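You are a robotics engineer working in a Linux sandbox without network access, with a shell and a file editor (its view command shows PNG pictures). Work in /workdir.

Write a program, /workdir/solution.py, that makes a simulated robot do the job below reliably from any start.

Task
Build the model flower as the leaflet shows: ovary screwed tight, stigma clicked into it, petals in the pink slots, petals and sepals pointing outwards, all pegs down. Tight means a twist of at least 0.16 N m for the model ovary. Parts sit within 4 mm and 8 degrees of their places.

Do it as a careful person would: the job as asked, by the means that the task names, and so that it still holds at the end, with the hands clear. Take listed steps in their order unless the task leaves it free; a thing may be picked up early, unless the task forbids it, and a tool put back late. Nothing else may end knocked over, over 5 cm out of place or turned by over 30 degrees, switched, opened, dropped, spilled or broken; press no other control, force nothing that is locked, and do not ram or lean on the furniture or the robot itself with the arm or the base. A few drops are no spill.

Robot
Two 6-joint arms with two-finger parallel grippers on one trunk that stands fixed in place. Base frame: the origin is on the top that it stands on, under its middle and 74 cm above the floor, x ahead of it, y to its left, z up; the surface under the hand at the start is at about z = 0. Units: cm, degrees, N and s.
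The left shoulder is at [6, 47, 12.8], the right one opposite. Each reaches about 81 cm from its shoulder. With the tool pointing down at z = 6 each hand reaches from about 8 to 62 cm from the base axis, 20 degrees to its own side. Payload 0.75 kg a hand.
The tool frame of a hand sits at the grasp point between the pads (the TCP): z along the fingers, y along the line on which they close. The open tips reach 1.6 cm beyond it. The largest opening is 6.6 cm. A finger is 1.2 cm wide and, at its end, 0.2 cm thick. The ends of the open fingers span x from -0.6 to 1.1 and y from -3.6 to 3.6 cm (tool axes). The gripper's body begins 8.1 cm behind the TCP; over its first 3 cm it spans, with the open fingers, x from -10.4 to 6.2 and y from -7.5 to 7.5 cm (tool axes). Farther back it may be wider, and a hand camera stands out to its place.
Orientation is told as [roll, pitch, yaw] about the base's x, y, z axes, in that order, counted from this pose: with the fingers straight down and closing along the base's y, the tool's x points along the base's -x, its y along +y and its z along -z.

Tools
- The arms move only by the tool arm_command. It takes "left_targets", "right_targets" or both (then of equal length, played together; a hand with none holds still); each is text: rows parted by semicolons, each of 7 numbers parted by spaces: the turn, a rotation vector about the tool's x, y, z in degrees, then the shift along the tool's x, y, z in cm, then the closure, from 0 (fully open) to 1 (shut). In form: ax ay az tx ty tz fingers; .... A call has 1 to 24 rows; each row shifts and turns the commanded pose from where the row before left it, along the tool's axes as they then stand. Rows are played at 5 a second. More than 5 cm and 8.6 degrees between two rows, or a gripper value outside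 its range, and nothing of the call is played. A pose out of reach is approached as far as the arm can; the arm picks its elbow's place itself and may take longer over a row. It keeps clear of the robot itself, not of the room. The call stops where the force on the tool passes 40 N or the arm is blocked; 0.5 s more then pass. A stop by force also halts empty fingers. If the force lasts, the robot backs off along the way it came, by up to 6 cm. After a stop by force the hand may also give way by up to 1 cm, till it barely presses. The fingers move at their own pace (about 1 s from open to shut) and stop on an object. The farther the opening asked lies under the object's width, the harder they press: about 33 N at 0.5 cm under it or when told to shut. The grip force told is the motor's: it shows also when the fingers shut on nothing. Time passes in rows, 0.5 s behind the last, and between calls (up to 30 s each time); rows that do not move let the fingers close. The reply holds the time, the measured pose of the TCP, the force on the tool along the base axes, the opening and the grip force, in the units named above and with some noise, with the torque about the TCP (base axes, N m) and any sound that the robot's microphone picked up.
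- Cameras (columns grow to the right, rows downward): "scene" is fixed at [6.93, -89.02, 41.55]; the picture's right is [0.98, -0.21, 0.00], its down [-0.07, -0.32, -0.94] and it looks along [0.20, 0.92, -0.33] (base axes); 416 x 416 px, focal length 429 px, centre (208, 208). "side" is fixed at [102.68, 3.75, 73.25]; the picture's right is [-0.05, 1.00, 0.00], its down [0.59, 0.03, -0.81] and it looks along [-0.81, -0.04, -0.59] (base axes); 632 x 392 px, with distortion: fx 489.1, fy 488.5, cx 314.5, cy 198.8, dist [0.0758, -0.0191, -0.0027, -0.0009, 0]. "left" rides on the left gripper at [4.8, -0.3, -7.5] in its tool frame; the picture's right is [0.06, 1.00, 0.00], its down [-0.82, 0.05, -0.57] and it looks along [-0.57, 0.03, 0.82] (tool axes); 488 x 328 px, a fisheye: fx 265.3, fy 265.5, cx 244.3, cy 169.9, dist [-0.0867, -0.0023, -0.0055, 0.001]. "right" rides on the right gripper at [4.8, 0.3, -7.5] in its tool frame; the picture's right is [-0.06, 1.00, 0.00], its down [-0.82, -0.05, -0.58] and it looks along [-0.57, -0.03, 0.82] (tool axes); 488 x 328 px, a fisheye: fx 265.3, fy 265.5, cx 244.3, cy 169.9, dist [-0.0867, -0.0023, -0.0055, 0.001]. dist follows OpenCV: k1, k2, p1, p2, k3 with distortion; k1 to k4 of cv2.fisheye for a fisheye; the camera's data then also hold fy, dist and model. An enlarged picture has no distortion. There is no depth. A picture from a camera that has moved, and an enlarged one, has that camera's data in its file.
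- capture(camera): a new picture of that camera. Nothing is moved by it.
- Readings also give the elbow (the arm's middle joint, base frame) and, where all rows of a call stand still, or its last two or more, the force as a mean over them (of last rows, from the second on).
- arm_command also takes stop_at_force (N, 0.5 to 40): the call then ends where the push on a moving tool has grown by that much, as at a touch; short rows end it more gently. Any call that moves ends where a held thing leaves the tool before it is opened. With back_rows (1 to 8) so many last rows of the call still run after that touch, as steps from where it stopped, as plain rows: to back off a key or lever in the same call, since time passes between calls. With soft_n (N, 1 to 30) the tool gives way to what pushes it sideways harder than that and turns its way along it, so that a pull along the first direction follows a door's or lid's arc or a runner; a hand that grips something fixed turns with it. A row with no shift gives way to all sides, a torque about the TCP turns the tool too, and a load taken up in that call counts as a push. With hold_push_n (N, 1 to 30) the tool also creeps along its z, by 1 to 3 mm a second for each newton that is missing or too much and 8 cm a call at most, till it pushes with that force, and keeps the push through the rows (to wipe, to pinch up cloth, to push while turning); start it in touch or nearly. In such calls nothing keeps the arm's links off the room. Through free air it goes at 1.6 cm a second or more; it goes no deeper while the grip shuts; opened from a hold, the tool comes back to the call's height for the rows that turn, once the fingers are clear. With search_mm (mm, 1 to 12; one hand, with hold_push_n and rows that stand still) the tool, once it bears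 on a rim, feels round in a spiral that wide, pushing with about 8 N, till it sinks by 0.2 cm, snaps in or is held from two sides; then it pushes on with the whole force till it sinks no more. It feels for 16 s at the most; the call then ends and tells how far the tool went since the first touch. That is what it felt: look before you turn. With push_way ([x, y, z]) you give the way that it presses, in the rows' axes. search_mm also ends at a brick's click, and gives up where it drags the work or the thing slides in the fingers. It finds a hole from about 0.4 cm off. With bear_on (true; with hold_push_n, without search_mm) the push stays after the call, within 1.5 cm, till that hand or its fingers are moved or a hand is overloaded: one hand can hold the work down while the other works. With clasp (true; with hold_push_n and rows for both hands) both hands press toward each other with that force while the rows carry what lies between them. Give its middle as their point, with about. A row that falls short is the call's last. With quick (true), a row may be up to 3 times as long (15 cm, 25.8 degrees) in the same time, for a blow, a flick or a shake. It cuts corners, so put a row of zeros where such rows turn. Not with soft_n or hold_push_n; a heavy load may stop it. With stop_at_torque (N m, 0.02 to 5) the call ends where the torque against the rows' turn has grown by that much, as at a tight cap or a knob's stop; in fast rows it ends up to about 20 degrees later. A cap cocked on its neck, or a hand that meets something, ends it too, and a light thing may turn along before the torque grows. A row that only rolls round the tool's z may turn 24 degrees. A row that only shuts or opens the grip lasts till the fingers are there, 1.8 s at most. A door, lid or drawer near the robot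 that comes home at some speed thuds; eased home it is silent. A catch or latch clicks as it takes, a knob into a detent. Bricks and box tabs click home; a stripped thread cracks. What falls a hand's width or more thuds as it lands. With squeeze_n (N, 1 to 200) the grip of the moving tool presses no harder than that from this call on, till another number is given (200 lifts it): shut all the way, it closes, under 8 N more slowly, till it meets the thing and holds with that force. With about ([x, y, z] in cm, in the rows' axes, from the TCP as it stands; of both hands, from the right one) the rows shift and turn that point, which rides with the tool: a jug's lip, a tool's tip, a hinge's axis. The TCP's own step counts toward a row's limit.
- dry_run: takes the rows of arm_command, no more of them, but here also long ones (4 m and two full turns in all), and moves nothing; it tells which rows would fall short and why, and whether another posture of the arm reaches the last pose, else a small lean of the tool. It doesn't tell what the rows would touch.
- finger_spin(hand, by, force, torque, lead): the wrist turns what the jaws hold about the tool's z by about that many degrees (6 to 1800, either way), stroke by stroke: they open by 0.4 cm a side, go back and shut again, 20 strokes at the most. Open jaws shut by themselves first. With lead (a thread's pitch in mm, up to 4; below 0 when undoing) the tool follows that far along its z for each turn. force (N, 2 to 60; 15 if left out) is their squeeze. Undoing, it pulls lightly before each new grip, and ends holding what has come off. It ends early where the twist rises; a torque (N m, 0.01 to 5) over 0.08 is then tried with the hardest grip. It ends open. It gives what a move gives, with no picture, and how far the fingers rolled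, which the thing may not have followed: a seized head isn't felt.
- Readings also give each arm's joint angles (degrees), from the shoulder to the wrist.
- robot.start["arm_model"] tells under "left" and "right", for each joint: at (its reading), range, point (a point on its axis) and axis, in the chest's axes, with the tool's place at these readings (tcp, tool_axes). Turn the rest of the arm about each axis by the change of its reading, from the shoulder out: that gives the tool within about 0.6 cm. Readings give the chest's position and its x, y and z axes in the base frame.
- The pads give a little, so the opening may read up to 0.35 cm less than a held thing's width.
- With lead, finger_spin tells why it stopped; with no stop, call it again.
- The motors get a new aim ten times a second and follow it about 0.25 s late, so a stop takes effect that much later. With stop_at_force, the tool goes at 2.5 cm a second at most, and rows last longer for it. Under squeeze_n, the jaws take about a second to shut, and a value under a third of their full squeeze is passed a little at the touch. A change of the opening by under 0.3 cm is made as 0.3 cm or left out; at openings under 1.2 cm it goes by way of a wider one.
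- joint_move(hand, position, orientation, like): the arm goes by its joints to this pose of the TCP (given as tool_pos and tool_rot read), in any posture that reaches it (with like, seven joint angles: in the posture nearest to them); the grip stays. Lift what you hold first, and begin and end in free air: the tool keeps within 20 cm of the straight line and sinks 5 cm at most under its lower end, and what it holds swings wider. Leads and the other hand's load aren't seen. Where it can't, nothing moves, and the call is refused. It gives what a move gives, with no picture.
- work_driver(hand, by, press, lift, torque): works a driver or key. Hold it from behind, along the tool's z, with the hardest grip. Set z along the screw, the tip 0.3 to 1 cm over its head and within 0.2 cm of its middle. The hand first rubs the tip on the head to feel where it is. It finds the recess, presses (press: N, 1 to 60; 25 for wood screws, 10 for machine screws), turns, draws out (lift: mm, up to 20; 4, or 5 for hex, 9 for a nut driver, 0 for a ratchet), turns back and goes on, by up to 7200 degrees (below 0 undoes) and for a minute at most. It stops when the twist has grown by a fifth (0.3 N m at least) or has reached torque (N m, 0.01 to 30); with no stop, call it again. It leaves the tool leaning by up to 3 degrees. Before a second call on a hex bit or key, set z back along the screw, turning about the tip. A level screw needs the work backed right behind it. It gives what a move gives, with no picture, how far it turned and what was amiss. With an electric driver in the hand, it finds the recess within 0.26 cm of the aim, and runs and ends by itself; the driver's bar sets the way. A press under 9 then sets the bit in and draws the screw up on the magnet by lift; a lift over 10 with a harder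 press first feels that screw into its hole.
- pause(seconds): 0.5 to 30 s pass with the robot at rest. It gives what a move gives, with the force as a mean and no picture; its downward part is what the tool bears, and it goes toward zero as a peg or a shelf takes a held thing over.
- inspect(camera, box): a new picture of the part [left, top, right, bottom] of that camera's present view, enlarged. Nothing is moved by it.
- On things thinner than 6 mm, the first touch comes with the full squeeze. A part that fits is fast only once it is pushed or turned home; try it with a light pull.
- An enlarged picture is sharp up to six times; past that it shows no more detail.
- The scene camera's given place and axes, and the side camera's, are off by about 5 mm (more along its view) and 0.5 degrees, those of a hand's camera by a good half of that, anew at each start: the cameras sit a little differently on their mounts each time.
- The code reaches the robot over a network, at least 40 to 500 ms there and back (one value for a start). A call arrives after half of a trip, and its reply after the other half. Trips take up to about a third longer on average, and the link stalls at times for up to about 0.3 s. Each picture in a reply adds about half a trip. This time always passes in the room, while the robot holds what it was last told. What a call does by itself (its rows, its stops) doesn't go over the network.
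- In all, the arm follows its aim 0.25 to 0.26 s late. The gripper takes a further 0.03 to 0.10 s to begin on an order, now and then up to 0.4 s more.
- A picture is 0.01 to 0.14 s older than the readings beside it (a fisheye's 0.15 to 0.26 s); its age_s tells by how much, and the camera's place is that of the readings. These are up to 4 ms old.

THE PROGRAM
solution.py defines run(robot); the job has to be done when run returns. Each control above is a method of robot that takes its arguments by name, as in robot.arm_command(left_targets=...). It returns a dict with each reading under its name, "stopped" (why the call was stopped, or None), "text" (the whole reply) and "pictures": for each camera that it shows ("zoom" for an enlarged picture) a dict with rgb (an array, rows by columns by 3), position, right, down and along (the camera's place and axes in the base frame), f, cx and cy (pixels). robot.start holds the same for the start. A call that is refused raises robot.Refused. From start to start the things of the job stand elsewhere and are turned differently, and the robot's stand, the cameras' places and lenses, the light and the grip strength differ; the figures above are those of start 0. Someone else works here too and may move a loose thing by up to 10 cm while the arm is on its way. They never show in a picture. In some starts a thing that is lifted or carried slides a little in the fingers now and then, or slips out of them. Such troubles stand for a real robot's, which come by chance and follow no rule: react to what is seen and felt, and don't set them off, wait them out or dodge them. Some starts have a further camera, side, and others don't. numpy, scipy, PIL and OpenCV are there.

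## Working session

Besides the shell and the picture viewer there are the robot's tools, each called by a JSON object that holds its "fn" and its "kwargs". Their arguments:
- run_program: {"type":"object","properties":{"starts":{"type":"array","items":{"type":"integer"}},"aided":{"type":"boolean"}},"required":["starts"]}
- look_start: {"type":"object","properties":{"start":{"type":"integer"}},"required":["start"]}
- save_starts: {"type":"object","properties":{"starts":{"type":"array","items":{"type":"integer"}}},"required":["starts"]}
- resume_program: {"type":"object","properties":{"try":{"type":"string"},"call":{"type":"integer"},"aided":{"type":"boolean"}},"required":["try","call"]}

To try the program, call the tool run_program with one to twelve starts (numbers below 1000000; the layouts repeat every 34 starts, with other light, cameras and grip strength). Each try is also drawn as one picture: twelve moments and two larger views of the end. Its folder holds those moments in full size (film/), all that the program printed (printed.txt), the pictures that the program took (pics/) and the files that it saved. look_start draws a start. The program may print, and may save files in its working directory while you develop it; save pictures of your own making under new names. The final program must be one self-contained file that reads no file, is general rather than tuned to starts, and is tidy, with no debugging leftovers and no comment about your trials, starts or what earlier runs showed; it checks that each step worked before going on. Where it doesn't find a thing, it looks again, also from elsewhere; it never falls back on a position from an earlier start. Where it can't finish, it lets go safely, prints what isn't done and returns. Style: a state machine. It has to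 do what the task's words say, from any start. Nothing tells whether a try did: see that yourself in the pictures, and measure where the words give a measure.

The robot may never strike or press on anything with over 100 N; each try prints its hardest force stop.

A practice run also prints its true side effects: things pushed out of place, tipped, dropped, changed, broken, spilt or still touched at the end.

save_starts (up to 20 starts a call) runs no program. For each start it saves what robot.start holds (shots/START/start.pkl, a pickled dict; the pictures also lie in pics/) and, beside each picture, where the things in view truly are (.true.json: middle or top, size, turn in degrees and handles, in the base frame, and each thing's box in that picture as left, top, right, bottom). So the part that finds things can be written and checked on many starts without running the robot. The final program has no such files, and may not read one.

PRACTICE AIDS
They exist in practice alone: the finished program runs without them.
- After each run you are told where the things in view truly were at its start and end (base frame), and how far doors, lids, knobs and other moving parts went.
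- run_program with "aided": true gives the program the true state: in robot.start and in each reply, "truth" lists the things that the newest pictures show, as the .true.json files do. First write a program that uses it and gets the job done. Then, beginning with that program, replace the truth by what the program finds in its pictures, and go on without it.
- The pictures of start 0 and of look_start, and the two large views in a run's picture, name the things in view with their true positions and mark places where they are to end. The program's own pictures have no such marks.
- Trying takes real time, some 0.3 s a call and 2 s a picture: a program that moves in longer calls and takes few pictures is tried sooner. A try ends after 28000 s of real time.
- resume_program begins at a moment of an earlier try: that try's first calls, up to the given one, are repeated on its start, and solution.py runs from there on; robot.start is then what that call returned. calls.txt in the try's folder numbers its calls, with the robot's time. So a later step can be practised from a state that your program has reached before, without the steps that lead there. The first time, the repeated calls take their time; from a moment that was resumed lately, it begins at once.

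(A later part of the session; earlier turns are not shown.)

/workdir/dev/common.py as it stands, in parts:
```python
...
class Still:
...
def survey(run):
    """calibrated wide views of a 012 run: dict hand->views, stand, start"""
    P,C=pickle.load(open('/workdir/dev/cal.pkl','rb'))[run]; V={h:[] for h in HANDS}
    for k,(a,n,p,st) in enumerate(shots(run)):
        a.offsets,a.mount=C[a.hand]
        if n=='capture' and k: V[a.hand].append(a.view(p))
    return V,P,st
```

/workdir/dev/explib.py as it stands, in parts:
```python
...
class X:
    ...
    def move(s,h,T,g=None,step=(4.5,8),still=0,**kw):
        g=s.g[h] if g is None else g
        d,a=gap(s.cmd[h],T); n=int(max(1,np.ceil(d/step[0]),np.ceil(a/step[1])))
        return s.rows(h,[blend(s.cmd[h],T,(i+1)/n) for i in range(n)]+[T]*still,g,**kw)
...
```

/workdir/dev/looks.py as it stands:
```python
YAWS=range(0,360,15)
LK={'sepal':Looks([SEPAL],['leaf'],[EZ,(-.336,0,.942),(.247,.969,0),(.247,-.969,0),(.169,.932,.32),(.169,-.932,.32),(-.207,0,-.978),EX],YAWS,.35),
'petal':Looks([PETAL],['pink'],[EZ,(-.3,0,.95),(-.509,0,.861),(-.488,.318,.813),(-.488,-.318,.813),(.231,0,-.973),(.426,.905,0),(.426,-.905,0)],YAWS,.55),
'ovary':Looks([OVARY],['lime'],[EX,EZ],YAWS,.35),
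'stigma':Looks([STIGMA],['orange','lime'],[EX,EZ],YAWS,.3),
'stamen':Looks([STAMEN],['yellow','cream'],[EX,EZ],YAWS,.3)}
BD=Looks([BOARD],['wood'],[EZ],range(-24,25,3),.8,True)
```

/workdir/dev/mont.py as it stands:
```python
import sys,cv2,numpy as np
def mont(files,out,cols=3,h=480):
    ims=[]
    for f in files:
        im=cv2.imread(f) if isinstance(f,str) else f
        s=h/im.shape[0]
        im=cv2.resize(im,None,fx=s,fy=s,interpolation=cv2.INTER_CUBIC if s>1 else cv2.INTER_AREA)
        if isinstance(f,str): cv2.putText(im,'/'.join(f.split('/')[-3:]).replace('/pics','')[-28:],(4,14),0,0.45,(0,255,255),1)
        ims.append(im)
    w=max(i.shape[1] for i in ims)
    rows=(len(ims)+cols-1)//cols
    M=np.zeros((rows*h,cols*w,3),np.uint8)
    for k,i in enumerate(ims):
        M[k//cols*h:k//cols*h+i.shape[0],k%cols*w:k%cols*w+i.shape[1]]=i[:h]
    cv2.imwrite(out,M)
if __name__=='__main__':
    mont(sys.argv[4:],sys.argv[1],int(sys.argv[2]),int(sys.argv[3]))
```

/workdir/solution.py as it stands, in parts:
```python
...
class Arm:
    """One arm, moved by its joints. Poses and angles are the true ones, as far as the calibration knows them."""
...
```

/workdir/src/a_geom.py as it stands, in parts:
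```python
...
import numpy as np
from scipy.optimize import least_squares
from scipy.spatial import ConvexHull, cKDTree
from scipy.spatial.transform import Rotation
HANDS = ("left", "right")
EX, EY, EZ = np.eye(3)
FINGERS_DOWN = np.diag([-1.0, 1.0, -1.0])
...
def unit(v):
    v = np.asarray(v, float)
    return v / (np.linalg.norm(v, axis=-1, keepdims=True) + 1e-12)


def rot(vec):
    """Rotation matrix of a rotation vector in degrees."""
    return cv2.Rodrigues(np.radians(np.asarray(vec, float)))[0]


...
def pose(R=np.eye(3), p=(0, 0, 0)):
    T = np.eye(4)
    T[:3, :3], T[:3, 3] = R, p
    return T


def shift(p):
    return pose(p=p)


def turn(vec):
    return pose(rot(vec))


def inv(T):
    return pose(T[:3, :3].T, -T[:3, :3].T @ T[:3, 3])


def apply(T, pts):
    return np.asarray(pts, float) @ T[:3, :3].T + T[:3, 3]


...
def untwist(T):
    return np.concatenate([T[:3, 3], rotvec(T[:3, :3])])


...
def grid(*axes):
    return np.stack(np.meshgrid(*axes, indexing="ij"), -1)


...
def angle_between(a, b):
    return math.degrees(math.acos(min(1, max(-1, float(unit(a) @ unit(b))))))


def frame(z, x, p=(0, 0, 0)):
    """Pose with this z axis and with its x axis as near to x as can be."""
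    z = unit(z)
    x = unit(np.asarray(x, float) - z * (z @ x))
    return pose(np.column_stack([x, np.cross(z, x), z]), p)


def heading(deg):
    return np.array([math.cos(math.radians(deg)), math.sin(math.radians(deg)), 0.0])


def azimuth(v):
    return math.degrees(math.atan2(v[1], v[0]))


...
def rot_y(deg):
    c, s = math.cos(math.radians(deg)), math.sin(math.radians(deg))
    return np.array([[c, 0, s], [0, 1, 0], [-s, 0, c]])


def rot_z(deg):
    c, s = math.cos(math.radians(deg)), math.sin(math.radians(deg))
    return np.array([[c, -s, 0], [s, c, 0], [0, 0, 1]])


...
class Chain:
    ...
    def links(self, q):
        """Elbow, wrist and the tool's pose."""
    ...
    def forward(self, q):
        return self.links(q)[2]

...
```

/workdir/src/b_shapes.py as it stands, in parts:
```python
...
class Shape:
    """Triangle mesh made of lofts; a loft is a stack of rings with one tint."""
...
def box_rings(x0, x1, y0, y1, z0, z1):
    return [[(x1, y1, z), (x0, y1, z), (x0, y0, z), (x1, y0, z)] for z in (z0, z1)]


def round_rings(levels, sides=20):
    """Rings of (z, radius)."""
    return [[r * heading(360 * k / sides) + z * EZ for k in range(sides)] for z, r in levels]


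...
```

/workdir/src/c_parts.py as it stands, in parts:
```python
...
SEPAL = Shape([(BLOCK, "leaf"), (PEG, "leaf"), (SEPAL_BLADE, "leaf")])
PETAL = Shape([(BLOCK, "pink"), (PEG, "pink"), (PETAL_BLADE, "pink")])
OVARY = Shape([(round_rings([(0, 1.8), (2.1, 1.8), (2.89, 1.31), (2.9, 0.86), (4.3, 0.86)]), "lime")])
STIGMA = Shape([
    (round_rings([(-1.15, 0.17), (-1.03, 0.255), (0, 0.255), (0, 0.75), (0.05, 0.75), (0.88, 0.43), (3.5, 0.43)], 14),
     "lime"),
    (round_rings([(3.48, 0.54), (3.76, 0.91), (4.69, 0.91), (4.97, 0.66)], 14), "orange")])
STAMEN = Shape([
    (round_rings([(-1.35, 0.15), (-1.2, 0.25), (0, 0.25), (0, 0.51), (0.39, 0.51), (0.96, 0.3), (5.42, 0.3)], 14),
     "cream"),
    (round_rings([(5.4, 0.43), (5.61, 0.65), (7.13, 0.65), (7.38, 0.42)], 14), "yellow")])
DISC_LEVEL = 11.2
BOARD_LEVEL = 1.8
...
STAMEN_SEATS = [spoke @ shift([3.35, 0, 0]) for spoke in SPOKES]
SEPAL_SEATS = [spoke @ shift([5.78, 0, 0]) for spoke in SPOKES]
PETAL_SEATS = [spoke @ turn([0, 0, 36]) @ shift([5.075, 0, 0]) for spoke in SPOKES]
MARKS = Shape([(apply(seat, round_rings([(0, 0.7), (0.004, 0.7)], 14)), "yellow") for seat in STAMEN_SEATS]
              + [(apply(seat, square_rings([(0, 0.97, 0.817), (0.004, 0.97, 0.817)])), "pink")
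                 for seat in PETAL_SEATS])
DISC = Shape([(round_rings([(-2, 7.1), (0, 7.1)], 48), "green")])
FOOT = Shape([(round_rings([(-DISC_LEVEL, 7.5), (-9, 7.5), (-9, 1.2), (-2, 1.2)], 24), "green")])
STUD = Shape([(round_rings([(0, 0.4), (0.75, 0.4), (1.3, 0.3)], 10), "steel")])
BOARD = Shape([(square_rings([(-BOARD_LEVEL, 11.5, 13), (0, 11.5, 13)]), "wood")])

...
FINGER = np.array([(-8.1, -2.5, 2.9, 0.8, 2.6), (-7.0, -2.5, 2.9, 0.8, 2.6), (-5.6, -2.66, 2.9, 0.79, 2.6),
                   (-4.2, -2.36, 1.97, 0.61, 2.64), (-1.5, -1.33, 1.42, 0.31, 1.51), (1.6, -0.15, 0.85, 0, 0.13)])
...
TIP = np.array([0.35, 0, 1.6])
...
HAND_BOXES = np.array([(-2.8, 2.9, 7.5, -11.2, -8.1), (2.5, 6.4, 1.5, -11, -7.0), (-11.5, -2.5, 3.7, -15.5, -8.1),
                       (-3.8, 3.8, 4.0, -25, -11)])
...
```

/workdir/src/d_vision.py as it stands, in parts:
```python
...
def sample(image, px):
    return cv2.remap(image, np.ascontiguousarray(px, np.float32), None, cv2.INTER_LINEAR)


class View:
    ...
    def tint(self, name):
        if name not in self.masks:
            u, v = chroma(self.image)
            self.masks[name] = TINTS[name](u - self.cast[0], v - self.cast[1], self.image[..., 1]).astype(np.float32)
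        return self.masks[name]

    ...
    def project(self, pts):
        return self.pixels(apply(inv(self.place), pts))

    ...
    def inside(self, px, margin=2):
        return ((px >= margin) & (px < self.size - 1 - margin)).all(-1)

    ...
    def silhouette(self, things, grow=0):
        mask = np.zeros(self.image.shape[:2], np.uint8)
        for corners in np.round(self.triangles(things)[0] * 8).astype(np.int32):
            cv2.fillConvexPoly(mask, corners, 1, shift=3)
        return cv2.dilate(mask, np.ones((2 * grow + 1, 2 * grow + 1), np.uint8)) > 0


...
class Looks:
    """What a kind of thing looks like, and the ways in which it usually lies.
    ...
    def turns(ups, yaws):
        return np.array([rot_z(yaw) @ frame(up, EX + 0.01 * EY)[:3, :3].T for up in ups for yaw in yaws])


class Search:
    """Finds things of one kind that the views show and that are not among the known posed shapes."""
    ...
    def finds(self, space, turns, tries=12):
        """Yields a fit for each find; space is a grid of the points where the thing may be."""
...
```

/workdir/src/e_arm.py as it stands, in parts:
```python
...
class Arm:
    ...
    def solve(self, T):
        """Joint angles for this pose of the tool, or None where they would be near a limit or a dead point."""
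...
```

View /workdir/view/a.png

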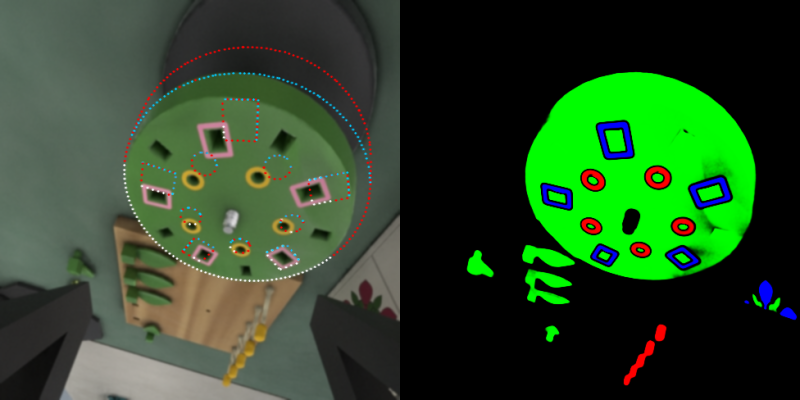

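```bash
cd /workdir; python3 - <<'EOF'
s=open('src/c_parts.py').read()
s=s.replace('''STUD = Shape([(round_rings([(0, 0.4), (0.75, 0.4), (1.3, 0.3)], 10), "steel")])\n''','''STUD = Shape([(round_rings([(0, 0.4), (0.75, 0.4), (1.3, 0.3)], 10), "steel")])\n''')
open('src/c_parts.py','w').write(s)
s=open('src/d_vision.py').read()
s+='''

def find_leaflet(views):
    """Pose of the middle of the leaflet's foot, where mat and paper meet; None if it is not seen."""
    corner, cell = np.array([30, -50, 0]), 0.25
    ground = corner + cell * grid(np.arange(180), np.arange(400), [0])[:, :, 0]
    paper = 0
    for view in views:
        free = ~view.silhouette(view.blockers, 8) & (view.image.sum(2) > 10)
        paper = paper + sample((2 * view.tint("paper") - 1) * free, view.project(ground))
    places = grid(np.arange(42, 62, 0.5), np.arange(-18, 19, 1.5), [0]).reshape(-1, 3)
    probes = grid([0.6, -0.6], np.arange(-20, 21, 2), [0]).reshape(2, -1, 3)
    options = []
    for yaw in range(-20, 21, 2):
        beyond, before = (sample(np.clip(paper, -1, 1), ((places[:, None] + row - corner) / cell)[..., 1::-1])
                          for row in probes @ rot_z(yaw).T)
        scores = (beyond - before).mean(1)
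        options.append((scores.max(), pose(rot_z(yaw), places[scores.argmax()])))
    score, foot = max(options, key=lambda option: option[0])
    return foot if score > 0.8 else None
'''
open('src/d_vision.py','w').write(s)
EOF
cat > src/f_scene.py <<'EOF'


# ---------------------------------------------------------------- kinds of parts and ways to hold them

PAD = np.array([0.35, 0, 1.1])
SLACK = 0.55


class Grasp:
    """The tool's pose in a part's axes. The hand leans toward its camera's side by lean degrees."""

    def __init__(self, around, lean, contact, width, cost):
        R = rot_z(around) @ rot_y(-lean) @ FINGERS_DOWN
        self.tool, self.width, self.cost = pose(R, contact - R @ PAD), width, cost

    def fits(self, cloud):
        """Whether the fingers can shut without meeting another piece of the part."""
        x, y, z = apply(inv(self.tool), cloud).T
        x0, x1, inner, outer = (np.interp(z, FINGER[:, 0], column) for column in FINGER.T[1:])
        beside = np.abs(y) - self.width / 2
        return not ((z < TIP[2] + 0.1) & (x > x0 - 0.1) & (x < x1 + 0.1)
                    & (beside > inner + 0.08) & (beside < outer + SLACK + 0.1)).any()


class Kind:
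    """One kind of part.

    holds: rows of azimuths, leans, point of contact, width and cost of its grasps.
    rests: directions of the part that point up when it lies still, the handiest first.
    depth: how far it sinks into its seat. Round parts are the same at any turn about their axis.
    """

    def __init__(self, name, shape, tints, grain, seats, depth, holds, rests, steepest=60, is_round=False):
        self.name, self.shape, self.seats, self.depth, self.is_round = name, shape, seats, depth, is_round
        self.rests, self.steepest = unit(rests), steepest
        self.looks = Looks([shape], tints, [EZ, *rests], range(0, 360, 15), grain)
        self.cloud, self.coarse = shape.cloud(0.25), shape.cloud(0.9)
        self.foot = shape.vertices[:, 2].min() * EZ
        self.spins = [turn([0, 0, angle]) for angle in (range(0, 360, 15) if is_round else [0])]
        grasps = [Grasp(around, lean, contact, width, cost + (lean / 70) ** 2)
                  for arounds, leans, contact, width, cost in holds for around in arounds for lean in leans]
        self.grasps = [grasp for grasp in grasps if grasp.fits(self.cloud)]

    def tidy(self, T):
        """Turns a round part about its axis so that its x axis points up, or ahead if it stands."""
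        return frame(T[:3, 2], EZ if abs(T[2, 2]) < 0.9 else EX, T[:3, 3]) if self.is_round else T


LEANS = range(-50, 61, 10)
UNDER = range(120, 241, 20)
KINDS = {kind.name: kind for kind in [
    Kind("ovary", OVARY, ["lime"], 0.35, [np.eye(4)], 1.3,
         [([0], [0, 10, 20, 40, 50, 60, -40, -50], (0, 0, 1.3), 3.6, 0)],
         [EZ, EX, -EZ], steepest=22, is_round=True),
    Kind("sepal", SEPAL, ["leaf"], 0.35, SEPAL_SEATS, 1.35,
         [([0, 180], LEANS, (-0.1, 0, 1.15), 1.4, 0), ([90, 270], LEANS, (0, 0, 1.45), 1.6, 0.5),
          ([0, 180], [-90, -75, 75, 90, *UNDER], (-0.1, 0, 0.6), 1.4, 0), ([90, 270], UNDER, (0, 0, -0.85), 1.0, 0)],
         [(-0.336, 0, 0.942), (0.247, 0.969, 0), (0.247, -0.969, 0), EX, (-0.207, 0, -0.978),
          (0.169, 0.932, 0.32), (0.169, -0.932, 0.32)]),
    Kind("petal", PETAL, ["pink"], 0.55, PETAL_SEATS, 1.35,
         [([0, 180], LEANS, (-0.2, 0, 1.15), 1.4, 0), ([90, 270], LEANS, (0, 0, 1.95), 1.6, 2.5),
          ([0, 180], [-90, -75, 75, 90, *UNDER], (-0.2, 0, 0.6), 1.4, 0), ([90, 270], UNDER, (0, 0, -0.85), 1.0, 0)],
         [(-0.509, 0, 0.861), (0.426, 0.905, 0), (0.426, -0.905, 0), (0.231, 0, -0.973),
          (-0.488, 0.318, 0.813), (-0.488, -0.318, 0.813), (-0.3, 0, 0.95)]),
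    Kind("stigma", STIGMA, ["orange", "lime"], 0.3, [shift([0, 0, 4.3])], 1.15,
         [([0], LEANS, (0, 0, 4.35), 1.82, 0)], [(0.999, 0, -0.04)], is_round=True),
    Kind("stamen", STAMEN, ["yellow", "cream"], 0.3, STAMEN_SEATS, 1.35,
         [([0], LEANS, (0, 0, 6.45), 1.3, 0)], [(0.999, 0, -0.03)], is_round=True)]}
STAND_LOOKS = Looks([MARKS, DISC], ["green", "yellow", "pink"], [EZ], range(0, 72, 6), 0.5, level=True)
BOARD_LOOKS = Looks([BOARD], ["wood"], [EZ], range(-24, 25, 3), 0.8, level=True)


class Part:
    """A part and its pose: in the room while it is loose, in the disc's axes once it is fitted."""

    def __init__(self, kind, T):
        self.kind, self.pose, self.failures = kind, T, 0

    @property
    def centre(self):
        return apply(self.pose, self.kind.shape.centre)


# ---------------------------------------------------------------- the scene and the room for the hand

class HandCloud:
    """Points on the hand; pads is the room that each of them wants round it."""

    def __init__(self, near, far, body):
        parts = []
        for side in (1, -1):
            finger = Shape([([[(x1, side * yi, z), (x0, side * yi, z), (x0, side * yo, z), (x1, side * yo, z)]
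                              for z, x0, x1, yi, yo in FINGER], "dark")])
            fine, coarse = finger.cloud(near), finger.cloud(far)
            parts.append((np.vstack([fine[fine[:, 2] > -1], coarse[coarse[:, 2] <= -1]]), side, 0))
        for x0, x1, y, z0, z1 in HAND_BOXES:
            parts.append((Shape([(box_rings(x0, x1, -y, y, z0, z1), "dark")]).cloud(body), 0, 0.2 * body))
        self.points = np.vstack([points for points, _, _ in parts])
        self.sides = np.concatenate([np.full(len(points), side) for points, side, _ in parts])
        self.pads = np.concatenate([pad + 0.05 * (TIP[2] - points[:, 2]) for points, _, pad in parts])

    def at(self, opening):
        return self.points + np.outer(self.sides * opening / 2, EY)


FINE_HAND, COARSE_HAND = HandCloud(0.35, 0.8, 2.4), HandCloud(1.0, 2.0, 3.6)
LEAFLET_MIDDLE, LEAFLET_HALF = turn([0, 29, 0]) @ shift([1.0, 0, 15]), (1.0, 22.5, 15.5)


class Scene:
    """What is known of the things on the table."""

    def __init__(self, arms):
        self.arms, self.stand, self.leaflet = arms, None, None
        self.boards, self.loose, self.fitted = [], [], []

    def free_seats(self, kind):
        taken = [part.pose[:3, 3] for part in self.fitted if part.kind is kind]
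        return [seat for seat in kind.seats if all(np.linalg.norm(seat[:3, 3] - p) > 1 for p in taken)]

    def flower(self, stand):
        return [(part.kind.shape, stand @ part.pose) for part in self.fitted]

    def things(self, without=None):
        """The posed shapes that may hide something."""
        return [(DISC, self.stand), (FOOT, self.stand), *self.flower(self.stand),
                *((BOARD, T) for T in self.boards),
                *((part.kind.shape, part.pose) for part in self.loose if part is not without)]

    def solids(self, points):
        """Distance from the table, the boards, the leaflet, the stand and the robot's bases; below 0 inside."""
        found = points[:, 2]
        boxes = [(T, (11.5, 13, BOARD_LEVEL)) for T in (T @ shift(-BOARD_LEVEL * EZ) for T in self.boards)]
        if self.leaflet is not None:
            boxes.append((self.leaflet @ LEAFLET_MIDDLE, LEAFLET_HALF))
        for T, half in boxes:
            beyond = np.abs(apply(inv(T), points)) - half
            found = np.minimum(found, np.linalg.norm(np.maximum(beyond, 0), axis=1) + np.minimum(beyond.max(1), 0))
        drums = [(np.zeros(2), 5.6, -9, 99)]
        for arm in self.arms:
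            drums += [(arm.chain.shoulder[:2], 10.6, -9, 0.7), (arm.chain.shoulder[:2], 6.5, -9, 32)]
        if self.stand is not None:
            drums += [(self.stand[:2, 3], 7.1, DISC_LEVEL - 2, DISC_LEVEL), (self.stand[:2, 3], 7.5, -9, 2.2),
                      (self.stand[:2, 3], 1.2, -9, DISC_LEVEL)]
        for (x, y), radius, low, high in drums:
            aside = np.hypot(points[:, 0] - x, points[:, 1] - y) - radius
            above = np.abs(points[:, 2] - (low + high) / 2) - (high - low) / 2
            distance = np.hypot(np.maximum(aside, 0), np.maximum(above, 0)) + np.minimum(np.maximum(aside, above), 0)
            found = np.minimum(found, distance)
        return found

    def settled(self, kind, T):
        """A measured pose, moved up or down onto what the part rests on."""
        for board in self.boards:
            x, y, z = apply(inv(board), T[:3, 3])
            if abs(x) < 10.8 and abs(y) < 12.3 and abs(z) < 0.7 and T[2, 2] > 0.97:
                return kind.tidy(shift(-z * EZ) @ T)
        return kind.tidy(shift(np.clip(-self.solids(apply(T, kind.cloud)).min(), 0, 0.7) * EZ) @ T)


class Room:
    """The free room in a scene, leaving one part out."""

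    def __init__(self, scene, without=None):
        self.scene = scene
        clouds = [apply(part.pose, part.kind.cloud) for part in scene.loose if part is not without]
        clouds += [apply(scene.stand @ part.pose, part.kind.cloud) for part in scene.fitted if part is not without]
        self.tree = cKDTree(np.vstack([[(0, 0, -9)], *clouds]), balanced_tree=False)

    def parts(self, points, limit=2.5):
        return np.minimum(self.tree.query(points, distance_upper_bound=limit)[0], limit)

    def around(self, points, limit=2.5):
        return np.minimum(self.parts(points, limit), self.scene.solids(points))

    def for_hand(self, tools, opening):
        """The least room round the hand at these poses."""
        points = np.vstack([apply(T, FINE_HAND.at(opening)) for T in tools])
        return (self.around(points) - np.tile(FINE_HAND.pads, len(tools))).min()

    def along(self, arm, path, load):
        """How much more room there is along a path of joint angles than is wanted; less is wanted at its ends."""
        steps = np.vstack([np.linspace(a, b, int(np.abs(b - a)[:3].max() / 2 + np.abs(b - a).max() / 12) + 2)
                           for a, b in zip(path, path[1:])])
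        body = np.vstack([COARSE_HAND.at(arm.opening), load])
        points = np.array([apply(arm.chain.forward(q), body) for q in steps])
        from_ends = np.minimum(*(np.linalg.norm(points - points[k], axis=2) for k in (0, -1)))
        room = self.around(points.reshape(-1, 3), 3.5).reshape(from_ends.shape)
        other = next(other for other in self.scene.arms if other is not arm)
        _, wrist, tool = other.chain.links(other.joints)
        for point, radius in ((wrist, 5), (apply(tool, [-2, 0, -10]), 9), (tool[:3, 3], 4)):
            room = np.minimum(room, np.linalg.norm(points - point, axis=2) - radius)
        wanted = np.minimum(3.0, 0.8 * np.minimum(room[0], room[-1]) + 0.2 * from_ends)
        return (room - wanted).min()

    def route(self, arm, goal, load):
        """Joint angles that lead to the goal, over the things in the way."""
        options = []
        for level in (0, 12, 17, 22, 26, 30, 35):
            ends = [raised(arm, q, load, level) for q in (arm.joints, goal)]
            path = [q for q in ends if q is not None] + [goal]
            options.append((self.along(arm, [arm.joints, *path], load), path))
            if options[-1][0] >= 0:
                break
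        return max(options, key=lambda option: option[0])[1]


def raised(arm, q, load, level):
    """Joint angles that lift the hand and its load to this level, or None if they are above it."""
    T = arm.chain.forward(q)
    rise = level - apply(T, np.vstack([COARSE_HAND.points, load]))[:, 2].min()
    return within_reach(arm, shift(rise * EZ) @ T) if rise > 1 else None


def within_reach(arm, T):
    """Joint angles for this pose, with the hand leaning out as far as it takes to get there."""
    outward = unit((T[:3, 3] - arm.chain.shoulder) * [1, 1, 0])
    for lean in (0, 6, 12, 20, 30, 45):
        q = arm.solve(pose(rot(lean * np.cross(outward, EZ)) @ T[:3, :3], T[:3, 3]))
        if q is not None:
            return q
    return None
EOF
cat > src/g_plan.py <<'EOF'


# ---------------------------------------------------------------- planning

NEVER = 1e3
STANDOFF = shift([0, 0, -5.0])


class Move:
    """A pose of the tool and what it costs."""

    def __init__(self, cost=NEVER, tool=None):
        self.cost, self.tool = cost, tool


def strain(arm, T):
    """Cost of holding the tool at a pose, by its slant and by the arm's posture."""
    slant = angle_between(T[:3, 2], -EZ)
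    q = arm.solve(T) if slant < 66 else None
    if q is None:
        return NEVER
    return ((slant / 55) ** 2 + (max(0, 44 - q[2]) / 16) ** 2 + (max(0, 32 - q[4]) / 14) ** 2
            + (max(0, abs(q[3]) - 50) / 50) ** 2 + (max(0, abs(q[5]) - 150) / 30) ** 2)


def tightness(room):
    """Cost of working with this much room."""
    return NEVER if room < 0.1 else 3 * (max(0, 0.7 - room) / 0.6) ** 2


def cheapest(arm, tools, hindrance):
    """The best of some poses of the tool; the hindrance is slow to reckon and is left out where it can't matter."""
    best = Move()
    for cost, T in sorted(((strain(arm, T), T) for T in tools), key=lambda option: option[0]):
        if cost >= best.cost - 0.1:
            break
        best = min(best, Move(cost + hindrance(T), T), key=lambda move: move.cost)
    return best


def plan_reach(arm, room, kind, T, grasp):
    """How to take a part from this pose with a grasp, or to lay it there."""
    def hindrance(tool):
        lifted = shift(3 * EZ) @ tool
        if arm.solve(tool @ STANDOFF) is None or arm.solve(lifted) is None:
            return NEVER
        return tightness(room.for_hand([tool, shift(1.5 * EZ) @ tool], grasp.width + 2 * SLACK))

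    tools = [T @ spin @ grasp.tool for spin in kind.spins]
    return cheapest(arm, [tool for tool in tools if abs(tool[2, 1]) < 0.7], hindrance)


def plan_seat(arm, room, kind, seat, grasp_tool, width):
    """How to put a part that is held in this way into a seat."""
    place = room.scene.stand @ seat
    sight = apply(inv(grasp_tool @ arm.mount), kind.foot)
    blind = max(0, 16 - angle_between(apply(grasp_tool, arm.mount[:3, 3]) - kind.foot, EZ)) / 6
    if angle_between(grasp_tool[:3, 2], -EZ) > kind.steepest + 1 or abs(sight[1]) > 0.62 * sight[2]:
        return Move()

    def hindrance(tool):
        hover = shift((kind.depth + 1.2) * EZ) @ tool
        if arm.solve(hover) is None or within_reach(arm, shift(7 * EZ) @ tool) is None:
            return NEVER
        ray = np.linspace(place[:3, 3], apply(hover, arm.mount[:3, 3]), 24)[2:]
        hidden = 1.5 * (room.parts(ray).min() < 0.45)
        return hidden + blind ** 2 + tightness(room.for_hand([tool, shift(1.5 * EZ) @ tool], width + 2 * SLACK))

    return cheapest(arm, [place @ spin @ grasp_tool for spin in kind.spins], hindrance)


class Plan:
    """Which hand takes which part by which grasp, and where to: into a seat, or to a spot on the table."""

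    def __init__(self, cost=NEVER, part=None, arm=None, grasp=None, seat=None, spot=None):
        self.cost, self.part, self.arm, self.grasp, self.seat, self.spot = cost, part, arm, grasp, seat, spot


class Planner:
    """Chooses the next thing to do with the loose parts of one kind."""

    def __init__(self, scene, kind):
        self.scene, self.kind, self.room = scene, kind, Room(scene)
        self.seats, self.known = scene.free_seats(kind), {}

    def seat_costs(self, arm, grasp):
        if (arm, grasp) not in self.known:
            self.known[arm, grasp] = [plan_seat(arm, self.room, self.kind, seat, grasp.tool, grasp.width).cost
                                      for seat in self.seats]
        return self.known[arm, grasp]

    def picks(self, part):
        """The ways to take a part, the best first."""
        room = Room(self.scene, part)
        lifts = np.vstack([apply(shift(rise * EZ) @ part.pose, self.kind.coarse) for rise in (1, 2, 3.5)])
        burden = part.failures + 3 * (room.parts(lifts).min() < 0.25)
        found = [Plan(plan_reach(arm, room, self.kind, part.pose, grasp).cost + grasp.cost + burden, part, arm, grasp)
                 for arm in self.scene.arms for grasp in self.kind.grasps]
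        return sorted((plan for plan in found if plan.cost < NEVER), key=lambda plan: plan.cost)

    def choose(self):
        picks = [self.picks(part) for part in self.scene.loose if part.kind is self.kind]
        if not picks:
            return None
        direct = [[min((Plan(pick.cost + self.seat_costs(pick.arm, pick.grasp)[k], pick.part, pick.arm, pick.grasp, seat)
                        for pick in options), key=lambda plan: plan.cost, default=Plan())
                   for k, seat in enumerate(self.seats)] for options in picks]
        rows, columns = linear_sum_assignment([[min(plan.cost, 9) for plan in row] for row in direct])
        best = min((direct[i][k] for i, k in zip(rows, columns)), key=lambda plan: plan.cost)
        if best.cost > 7:
            relays = [self.relay(options[:16]) for options in picks if options]
            best = min([best, *relays], key=lambda plan: plan.cost)
        return best if best.cost < NEVER else None

    def spots(self, room):
        """Free places on the table, well apart from each other."""
        places = grid(np.arange(10, 47, 2.0), np.arange(-30, 31, 2.0), [3.0]).reshape(-1, 3)
        ring = np.array([r * heading(angle) for r in (0, 3, 6) for angle in range(0, 360, 30)])
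        probes = (places[:, None] + ring).reshape(-1, 3)
        free = np.minimum(*(room.around(probes + z * EZ, 6) for z in (0, 9))).reshape(len(places), -1).min(1)
        chosen = []
        for place in places[free > 2.9][np.argsort(np.abs(places[free > 2.9] - [20, 0, 0]) @ [0.4, 1, 0])]:
            if all(np.linalg.norm(place - other) > 9 for other in chosen):
                chosen.append(place)
        return chosen[:5]

    def relay(self, picks):
        """The best way to lay a part down so that it can be fitted, or at least lies better, afterwards."""
        kind, part = self.kind, picks[0].part
        room = Room(self.scene, part)
        rank = (kind.rests @ part.pose[2, :3]).argmax()
        onward = [(min(self.seat_costs(arm, grasp)) + grasp.cost, arm, grasp)
                  for arm in self.scene.arms for grasp in kind.grasps]
        onward = sorted((option for option in onward if option[0] < NEVER), key=lambda option: option[0])[:24]
        options = []
        for (index, up), place in itertools.product(list(enumerate(kind.rests))[:4], self.spots(room)):
            for R in Looks.turns([up], [0] if kind.is_round and up[2] > 0.9 else range(0, 360, 30)):
                cloud = kind.cloud @ R.T
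                spot = kind.tidy(pose(R, place * [1, 1, 0] - cloud.mean(0) * [1, 1, 0] - cloud[:, 2].min() * EZ))
                pick = self.first_of(spot, [(pick.cost, pick.arm, pick.grasp) for pick in picks])
                after = self.first_of(spot, onward) if pick[0] < NEVER else pick
                if after[0] < NEVER or (pick[0] < NEVER and 0 < index < rank):
                    options.append((pick[0] + min(after[0], 9) + min(index, 1), spot, pick, after))
        best = Plan()
        for cost, spot, (_, arm, grasp), (later, then_arm, then_grasp) in sorted(options, key=lambda o: o[0])[:40]:
            if cost + 3 >= best.cost:
                break
            cost += plan_reach(arm, room, kind, spot, grasp).cost
            cost += plan_reach(then_arm, room, kind, spot, then_grasp).cost if later < NEVER else 0
            best = min(best, Plan(cost + 3, part, arm, grasp, spot=spot), key=lambda plan: plan.cost)
        return best

    def first_of(self, spot, options):
        """Of some costs, hands and grasps, the one that suits a part at this spot best, obstacles aside."""
        best = (NEVER, None, None)
        for cost, arm, grasp in options:
            for spin in self.kind.spins[::6]:
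                tool = spot @ spin @ grasp.tool
                if cost < best[0] and tool[2, 2] < -0.55 and abs(tool[2, 1]) < 0.5:
                    best = min(best, (cost + strain(arm, tool), arm, grasp), key=lambda option: option[0])
        return best
EOF
sed -i 's/from scipy.optimize import least_squares/from scipy.optimize import least_squares, linear_sum_assignment/; s/from scipy.spatial import ConvexHull, cKDTree/from scipy.spatial import cKDTree/' src/a_geom.py
cat > dev/t18.py <<'EOF'
import time; t0=time.time()
from common import *
print('load',time.time()-t0,len(FINE_HAND.points),len(COARSE_HAND.points),{k.name:(len(k.grasps),len(k.cloud),len(k.coarse)) for k in KINDS.values()})
CAL=pickle.load(open('dev/cal.pkl','rb')); out={}
for run in CAL:
    V,P,st=survey(run); known=[(DISC,P),(FOOT,P)]; boards=[]; loose=[]
    t0=time.time(); L=find_leaflet(V['left']+V['right']); print(run,L is not None and untwist(L),time.time()-t0)
    for h,side in (('left',1),('right',-1)):
        f=next(Search(BOARD_LOOKS,V[h],known).finds(grid(np.arange(15,50,1.),side*np.arange(15,50,1.),[BOARD_LEVEL]),BOARD_LOOKS.usual),None)
        known.append((BOARD,f.pose)); boards.append(pose(rot_z(azimuth(f.pose[:3,0])),[*f.pose[:2,3],1.8]))
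        for name in (['petal','ovary'] if side>0 else ['stigma','stamen','sepal']):
            zs={'stamen':[.6,2.4,8.2],'stigma':[.9,2.7,5.9]}.get(name,[1,2,3,4]); K=KINDS[name]
            for f in Search(K.looks,V[h],known).finds(grid(np.arange(-2,54,.6),side*np.arange(0,60,.6),zs),K.looks.usual):
                known.append((K.shape,f.pose)); loose.append((name,f.pose))
    out[run]=(P,L,boards,loose,st); print(len(loose),time.time()-t0)
pickle.dump(out,open('dev/scenes.pkl','wb'))
EOF
python3 dev/t18.py
```

```text
load 0.462893009185791 828 175 {'ovary': (8, 952, 86), 'sepal': (75, 800, 62), 'petal': (49, 1740, 106), 'stigma': (12, 463, 36), 'stamen': (12, 402, 24)}
012_start0 [51.5  4.5  0.   0.   0.   2. ] 0.2663137912750244
17 12.944576740264893
012_start1 [ 51. -12.   0.   0.   0.  -6.] 0.2009892463684082
16 17.104142904281616
012_start10 [51.5 -3.   0.   0.   0.  -2. ] 0.20613622665405273
17 11.65894889831543
012_start16 [44.   7.5  0.   0.   0.   0. ] 0.2276906967163086
17 13.490622282028198
012_start21 [50.5  6.   0.   0.   0.   6. ] 0.22099757194519043
17 11.394392728805542
012_start24 [50.5  3.   0.   0.   0.  -6. ] 0.2028484344482422
17 12.26363730430603
012_start28 [52.5  4.5  0.   0.   0.   0. ] 0.2056264877319336
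17 13.252346277236938
012_start3 [48. -3.  0.  0.  0.  2.] 0.20623278617858887
17 14.258442163467407
012_start33 [49.5  6.   0.   0.   0.   2. ] 0.22098660469055176
17 15.545067548751831
```

```bash
cd /workdir; cat > dev/t19.py <<'EOF'
from common import *
SC=pickle.load(open('dev/scenes.pkl','rb'))
def gname(g): return f"{azimuth(-g.tool[:3,1]*-1)-90:.0f}/{angle_between(g.tool[:3,2],-EZ):.0f}"
def dry(name,P,L,boards,loose,st):
    arms=[Arm(Still(st),h) for h in HANDS]; sc=Scene(arms); sc.stand,sc.leaflet,sc.boards=P,L,boards
    sc.loose=[Part(KINDS[n],sc.settled(KINDS[n],T)) for n,T in loose]; t0=time.time(); print('==',name,P[:2,3].round(0),[round(np.linalg.norm((P[:3,3]-a.chain.shoulder)[:2])) for a in arms]); 
    for K in KINDS.values():
        line=[]
        for it in range(14):
            if not any(p.kind is K for p in sc.loose): break
            t1=time.time(); pl=Planner(sc,K).choose()
            if pl is None: line.append('NONE'+str([(p.centre.round(0),p.pose[2,:3].round(1)) for p in sc.loose if p.kind is K])); break
            line.append(f"{pl.arm.hand[0]}{gname(pl.grasp)}:{pl.cost:.1f}{'' if pl.spot is None else 'RELAY'+str(pl.spot[:2,3].round(0))+str(pl.spot[2,:3].round(1))}")
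            if pl.spot is None: sc.loose.remove(pl.part); sc.fitted.append(Part(K,pl.seat))
            else: pl.part.pose=pl.spot
        print('  ',K.name,' '.join(line))
    print('   time',round(time.time()-t0))
if __name__=='__main__':
    for run,s in SC.items():
        if len(sys.argv)<2 or run.split('start')[1] in sys.argv[1:]: dry(run,*s)
EOF
python3 dev/t19.py 0 1 3 10 > /tmp/o1 & python3 dev/t19.py 16 21 24 28 33 > /tmp/o2; wait; cat /tmp/o1 /tmp/o2 | sed 's/array//g'
```

```text
== 012_start0 [40. -5.] [62, 54]
   ovary NONE[(([39., 16.,  4.]), ([ 1.,  0., -0.]))]
   sepal r0/0:0.2 r0/0:0.2 r0/10:0.4 r0/10:0.6 NONE[(([ 26., -22.,   3.]), ([-0.1, -0. , -1. ]))]
   petal l0/10:0.9 l0/10:1.0 l0/40:2.2 l0/10:4.7RELAY[10.  6.][-0.5  0.   0.9] r0/20:1.2 l-180/30:5.2RELAY[ 14. -10.][-0.5  0.   0.9] r-180/0:1.2
   stigma NONE[(([ 14., -33.,   1.]), ([1., 0., 0.]))]
   stamen r0/0:0.0 r0/0:0.0 r0/10:0.1 r0/10:0.1 r0/20:0.3
   time 7
== 012_start1 [35.  1.] [55, 56]
   ovary NONE[(([46., 19.,  2.]), ([ 0.9,  0. , -0.4]))]
   sepal r0/0:0.0 r0/10:0.4 r-180/40:3.5 r-180/20:3.7
   petal l0/0:0.6 l0/0:0.7 l0/0:0.9 l0/10:1.2 l0/20:1.5
   stigma r0/20:0.3
   stamen r0/0:0.0 r0/10:0.1 r0/20:0.3 r0/20:1.8 r0/20:1.9
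   time 6
== 012_start10 [28.  0.] [52, 52]
   ovary NONE[(([43., 18.,  4.]), ([ 1., -0., -0.]))]
   sepal r0/0:0.2 r0/10:0.2 r-180/0:0.2 r-180/0:0.3 r-180/0:0.4
   petal l0/0:0.7 l0/0:0.7 l0/0:0.7 l0/0:0.8 l0/10:1.0
   stigma r0/10:0.1
   stamen r0/0:0.0 r0/0:0.0 r0/10:0.1 r0/20:0.3 r0/10:1.5
   time 9
== 012_start3 [31.  6.] [48, 59]
   ovary NONE[(([36., 25.,  4.]), ([ 1., -0., -0.]))]
   sepal r-180/0:0.1 r0/0:0.3 r-90/20:0.9 r90/40:1.5 NONE[(([ 38., -41.,   2.]), ([ 0.2,  1. , -0. ]))]
   petal l0/0:0.7 l0/0:0.7 l0/0:0.7 l0/0:0.8 l-180/0:0.9
   stigma r0/20:0.4
   stamen r0/10:0.1 r0/20:0.3 r0/50:2.7 r0/40:3.5 r0/30:8.8
   time 6
== 012_start16 [28.  7.] [46, 58]
   ovary NONE[(([38., 23.,  4.]), ([ 1.,  0., -0.]))]
   sepal r-180/0:0.2 r90/10:0.6 r-90/10:0.6 l0/10:0.6 r0/30:1.0
   petal l0/0:0.7 l0/0:0.7 l0/0:0.7 l0/0:0.7 l0/10:1.1
   stigma r0/50:4.2
   stamen r0/10:0.1 r0/20:0.3 r0/20:0.3 r0/30:8.0 r0/30:8.6
   time 8
== 012_start21 [24. -1.] [51, 50]
   ovary NONE[(([38., 17.,  4.]), ([ 1., -0., -0.]))]
   sepal r0/0:0.1 r-180/0:0.2 r0/10:0.2 r-180/20:0.6 r-180/10:0.7
   petal l0/0:0.7 l0/0:0.7 l-180/0:0.9 l0/0:1.0 l0/10:1.0
   stigma r0/0:0.0
   stamen r0/0:0.0 r0/0:0.0 r0/0:0.0 r0/0:0.0 r0/0:0.1
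   time 9
== 012_start24 [27.  1.] [50, 53]
   ovary NONE[(([40., 19.,  4.]), ([ 1.,  0., -0.]))]
   sepal r-180/0:0.1 r-180/0:0.2 r0/0:0.2 r0/10:0.3 r0/10:0.4
   petal l0/0:0.7 l0/0:0.7 l0/0:0.7 l0/0:0.7 l-180/50:5.2RELAY[10. 24.][-0.5  0.   0.9] l0/10:1.1
   stigma NONE[(([ 14., -28.,   1.]), ([1., 0., 0.]))]
   stamen r0/0:0.0 r0/0:0.0 r0/0:0.0 r0/10:0.1 r0/10:0.1
   time 7
== 012_start28 [30.  1.] [52, 54]
   ovary NONE[(([48., 10.,  2.]), ([ 1.,  0., -0.]))]
   sepal r0/0:0.0 r-180/0:0.2 r0/10:0.3 r90/0:0.5 NONE[(([ 33., -14.,   1.]), ([-0.2, -0. , -1. ]))]
   petal l0/0:0.7 l0/0:0.7 l-180/0:0.9 l0/10:1.0 l0/10:1.0
   stigma r0/10:0.1
   stamen r0/0:0.0 r0/0:0.0 r0/10:0.1 r0/10:1.4 r0/10:1.6
   time 7
== 012_start33 [35.  6.] [50, 61]
   ovary NONE[(([45., 22.,  4.]), ([ 1.,  0., -0.]))]
   sepal r-180/10:0.2 r90/10:0.6 l-90/10:0.9 r-90/20:0.9 r0/30:1.3
   petal l0/0:0.7 l0/0:0.7 l0/0:0.7 l0/0:0.7 l-180/10:1.6
   stigma NONE[(([ 14., -32.,   1.]), ([ 1.,  0., -0.]))]
   stamen r0/20:0.3 r0/20:0.3 r0/50:2.4 r0/40:3.5 r0/40:3.8
   time 5
```

```bash
cd /workdir; cat > dev/t20.py <<'EOF'
from t19 import *
def why(run,name,idx=None):
    P,L,boards,loose,st=SC[run]; arms=[Arm(Still(st),h) for h in HANDS]; sc=Scene(arms); sc.stand,sc.leaflet,sc.boards=P,L,boards
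    sc.loose=[Part(KINDS[n],sc.settled(KINDS[n],T)) for n,T in loose]; K=KINDS[name]; pl=Planner(sc,K)
    for p in sc.loose:
        if p.kind is K and p.pose[2,2]<.7:
            pk=pl.picks(p); room=Room(sc,p); print(run,name,p.centre,p.pose[2,:3],[(q.arm.hand[0],gname(q.grasp),round(q.cost,1)) for q in pk[:16]],'spots',[s[:2] for s in pl.spots(room)])
            print('  seat',[(a.hand[0],gname(g),round(min(pl.seat_costs(a,g)),1)) for a in arms for g in K.grasps if min(pl.seat_costs(a,g))<NEVER][:12])
            if not pk:
                a=arms[0 if p.centre[1]>0 else 1]
                for g in K.grasps:
                    for s in K.spins[::12]:
                        T=p.pose@s@g.tool
                        if T[2,2]<-.5: pts=apply(T,FINE_HAND.at(g.width+2*SLACK)); d=room.around(pts)-FINE_HAND.pads; print('    ',gname(g),round(strain(a,T),1),d.min().round(2),FINE_HAND.points[d.argmin()],pts[d.argmin()])
why('012_start10','ovary'); why('012_start0','stigma'); why('012_start3','sepal'); why('012_start28','sepal')
EOF
python3 dev/t20.py | sed 's/array//g;s/np.float64//g' | cut -c1-420; python3 dev/t14.py 012_start0 012_start1 | sed 's/array//g' | grep sepal
```

```text
012_start10 ovary [43.342 18.197  3.801] [ 1.    -0.    -0.025] [('l', '0/60', (1.1)), ('l', '0/50', (1.1)), ('l', '0/50', (1.1)), ('l', '0/40', (1.2))] spots [([44.,  2.]), ([ 14., -10.]), ([14., 10.]), ([42., -8.]), ([ 16., -20.])]
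  seat [('l', '0/0', (0.0)), ('l', '0/10', (0.0)), ('l', '0/20', (0.1)), ('r', '0/0', (0.0)), ('r', '0/10', (0.0)), ('r', '0/20', (0.1))]
012_start0 stigma [ 13.525 -33.028   0.82 ] [0.999 0.    0.043] [] spots [([20.,  0.]), ([ 20., -10.]), ([14.,  8.]), ([ 10., -12.]), ([12., 18.])]
  seat [('l', '0/50', (0.9)), ('l', '0/40', (2.2)), ('l', '0/30', (5.7)), ('l', '0/30', (0.3)), ('l', '0/40', (0.5)), ('r', '0/50', (0.9)), ('r', '0/40', (2.2)), ('r', '0/30', (5.6)), ('r', '0/20', (3.7)), ('r', '0/10', (0.7)), ('r', '0/10', (0.0)), ('r', '0/20', (0.1))]
     0/50 1000.0 -0.78 [ -2.8   7.5 -11.2] [ 11.859 -43.459  12.595]
     0/40 1000.0 -0.78 [ 6.4 -1.5 -7. ] [ 22.111 -42.233   1.926]
     0/30 1.4 -1.34 [ 6.4 -1.5 -7. ] [ 22.123 -42.25    0.163]
     0/30 1.1 -5.11 [-11.5  -3.7  -8.1] [ 20.309 -48.58   -4.141]
     0/40 1000.0 -2.58 [-11.5  -3.7  -8.1] [ 20.701 -49.117  -1.612]
     0/50 1000.0 -0.75 [-9.824  2.745 -8.1  ] [ 25.248 -44.415   2.016]
     0/60 1000.0 -0.71 [  0.363  -7.5   -10.565] [ 12.086 -43.77   11.272]
012_start3 sepal [ 37.628 -41.184   1.604] [ 0.248  0.969 -0.008] [] spots [([16.,  0.]), ([14., 10.])]
  seat [('l', '0/50', (1.4)), ('l', '0/40', (2.1)), ('l', '0/30', (6.0)), ('l', '0/20', (3.1)), ('l', '0/10', (0.3)), ('l', '0/0', (0.0)), ('l', '0/10', (0.2)), ('l', '0/20', (0.4)), ('l', '0/30', (0.7)), ('l', '0/40', (1.1)), ('l', '0/50', (1.4)), ('l', '-180/40', (1.8))]
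     90/50 0.7 -0.05 [0.85 0.   1.6 ] [ 34.169 -42.707  -0.05 ]
     90/40 1.2 -0.05 [0.85 0.   1.6 ] [ 34.157 -42.584  -0.049]
     -90/40 0.9 -4.09 [-11.5  -3.7  -8.1] [ 33.95  -57.38   -3.127]
     -90/50 0.6 -1.58 [-11.5  -3.7  -8.1] [ 33.345 -57.788  -0.616]
     -90/60 0.4 -0.06 [-0.15 -0.13  1.6 ] [ 34.05  -42.84   -0.062]
     90/140 0.9 -3.85 [-11.5   3.7  -8.1] [ 30.825 -25.906  -2.883]
     90/120 0.4 -0.66 [-0.937  1.05  -0.467] [ 32.676 -38.584   1.171]
     -90/120 0.4 -0.38 [ 1.277 -1.165 -0.725] [ 32.484 -38.789   1.532]
     -90/140 1.1 -1.46 [ 6.4 -1.5 -7. ] [ 32.48  -30.367   1.246]
012_start28 sepal [ 32.833 -13.75    1.272] [-0.197 -0.026 -0.98 ] [('r', '90/160', (5.4)), ('r', '0/140', (6.7)), ('r', '90/180', (7.7)), ('r', '-90/160', (8.3)), ('r', '-180/140', (10.2)), ('r', '-90/140', (10.8))] spots [([14., -4.]), ([14.,  6.]), ([ 14., -14.]), ([ 44., -10.])]
  seat [('l', '0/50', (1.5)), ('l', '0/40', (2.1)), ('l', '0/30', (6.0)), ('l', '0/20', (3.1)), ('l', '0/10', (0.3)), ('l', '0/0', (0.0)), ('l', '0/10', (0.2)), ('l', '0/20', (0.4)), ('l', '0/30', (0.7)), ('l', '0/40', (1.1)), ('l', '0/50', (1.4)), ('l', '-180/40', (1.8))]
   sepal 0.81 1.0 [ 26.4 -21.8   3.1] 173 0 low 1.63 (([ 0.3, -0.3,  1.1]), 3, 0)
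   sepal 0.89 0.68 [ 26.3 -26.7   2. ] 5 0 low 0.43 (([ 0.2, -0.2, -0. ]), 3, 0)
   sepal 0.89 0.54 [ 26.3 -36.7   1.6] 4 0 low -0.02 (([ 0.2, -0.2, -0.4]), 3, 0)
   sepal 0.88 0.57 [ 26.3 -41.7   1.6] 4 0 low -0.04 (([ 0.2, -0.2, -0.4]), 3, 0)
   sepal 0.88 0.66 [ 23.3 -32.    1.6] 8 3 low -0.06 (([ 0.2, -0.2, -0.3]), 7, 0)
   sepal time 4.9
   sepal 0.86 0.99 [ 31.  -19.8   1.8] 9 -90 low -0.27 (([ 0.2, -0.3, -0.2]), 7, -1)
   sepal 0.85 0.77 [ 15.9 -37.1   0.7] 20 -167 low -0.19 (([-0. , -0.2, -0.2]), 20, 1)
   sepal 0.7 0.89 [  8.2 -30.3   0.6] 20 -178 low -0.26 (([-0. , -0.1, -0.3]), 20, 0)
   sepal 0.77 0.66 [ 21.9 -45.1   1.7] 9 -48 low -0.25 (([-0.1, -0.3, -0.2]), 11, -2)
   sepal time 9.3
```

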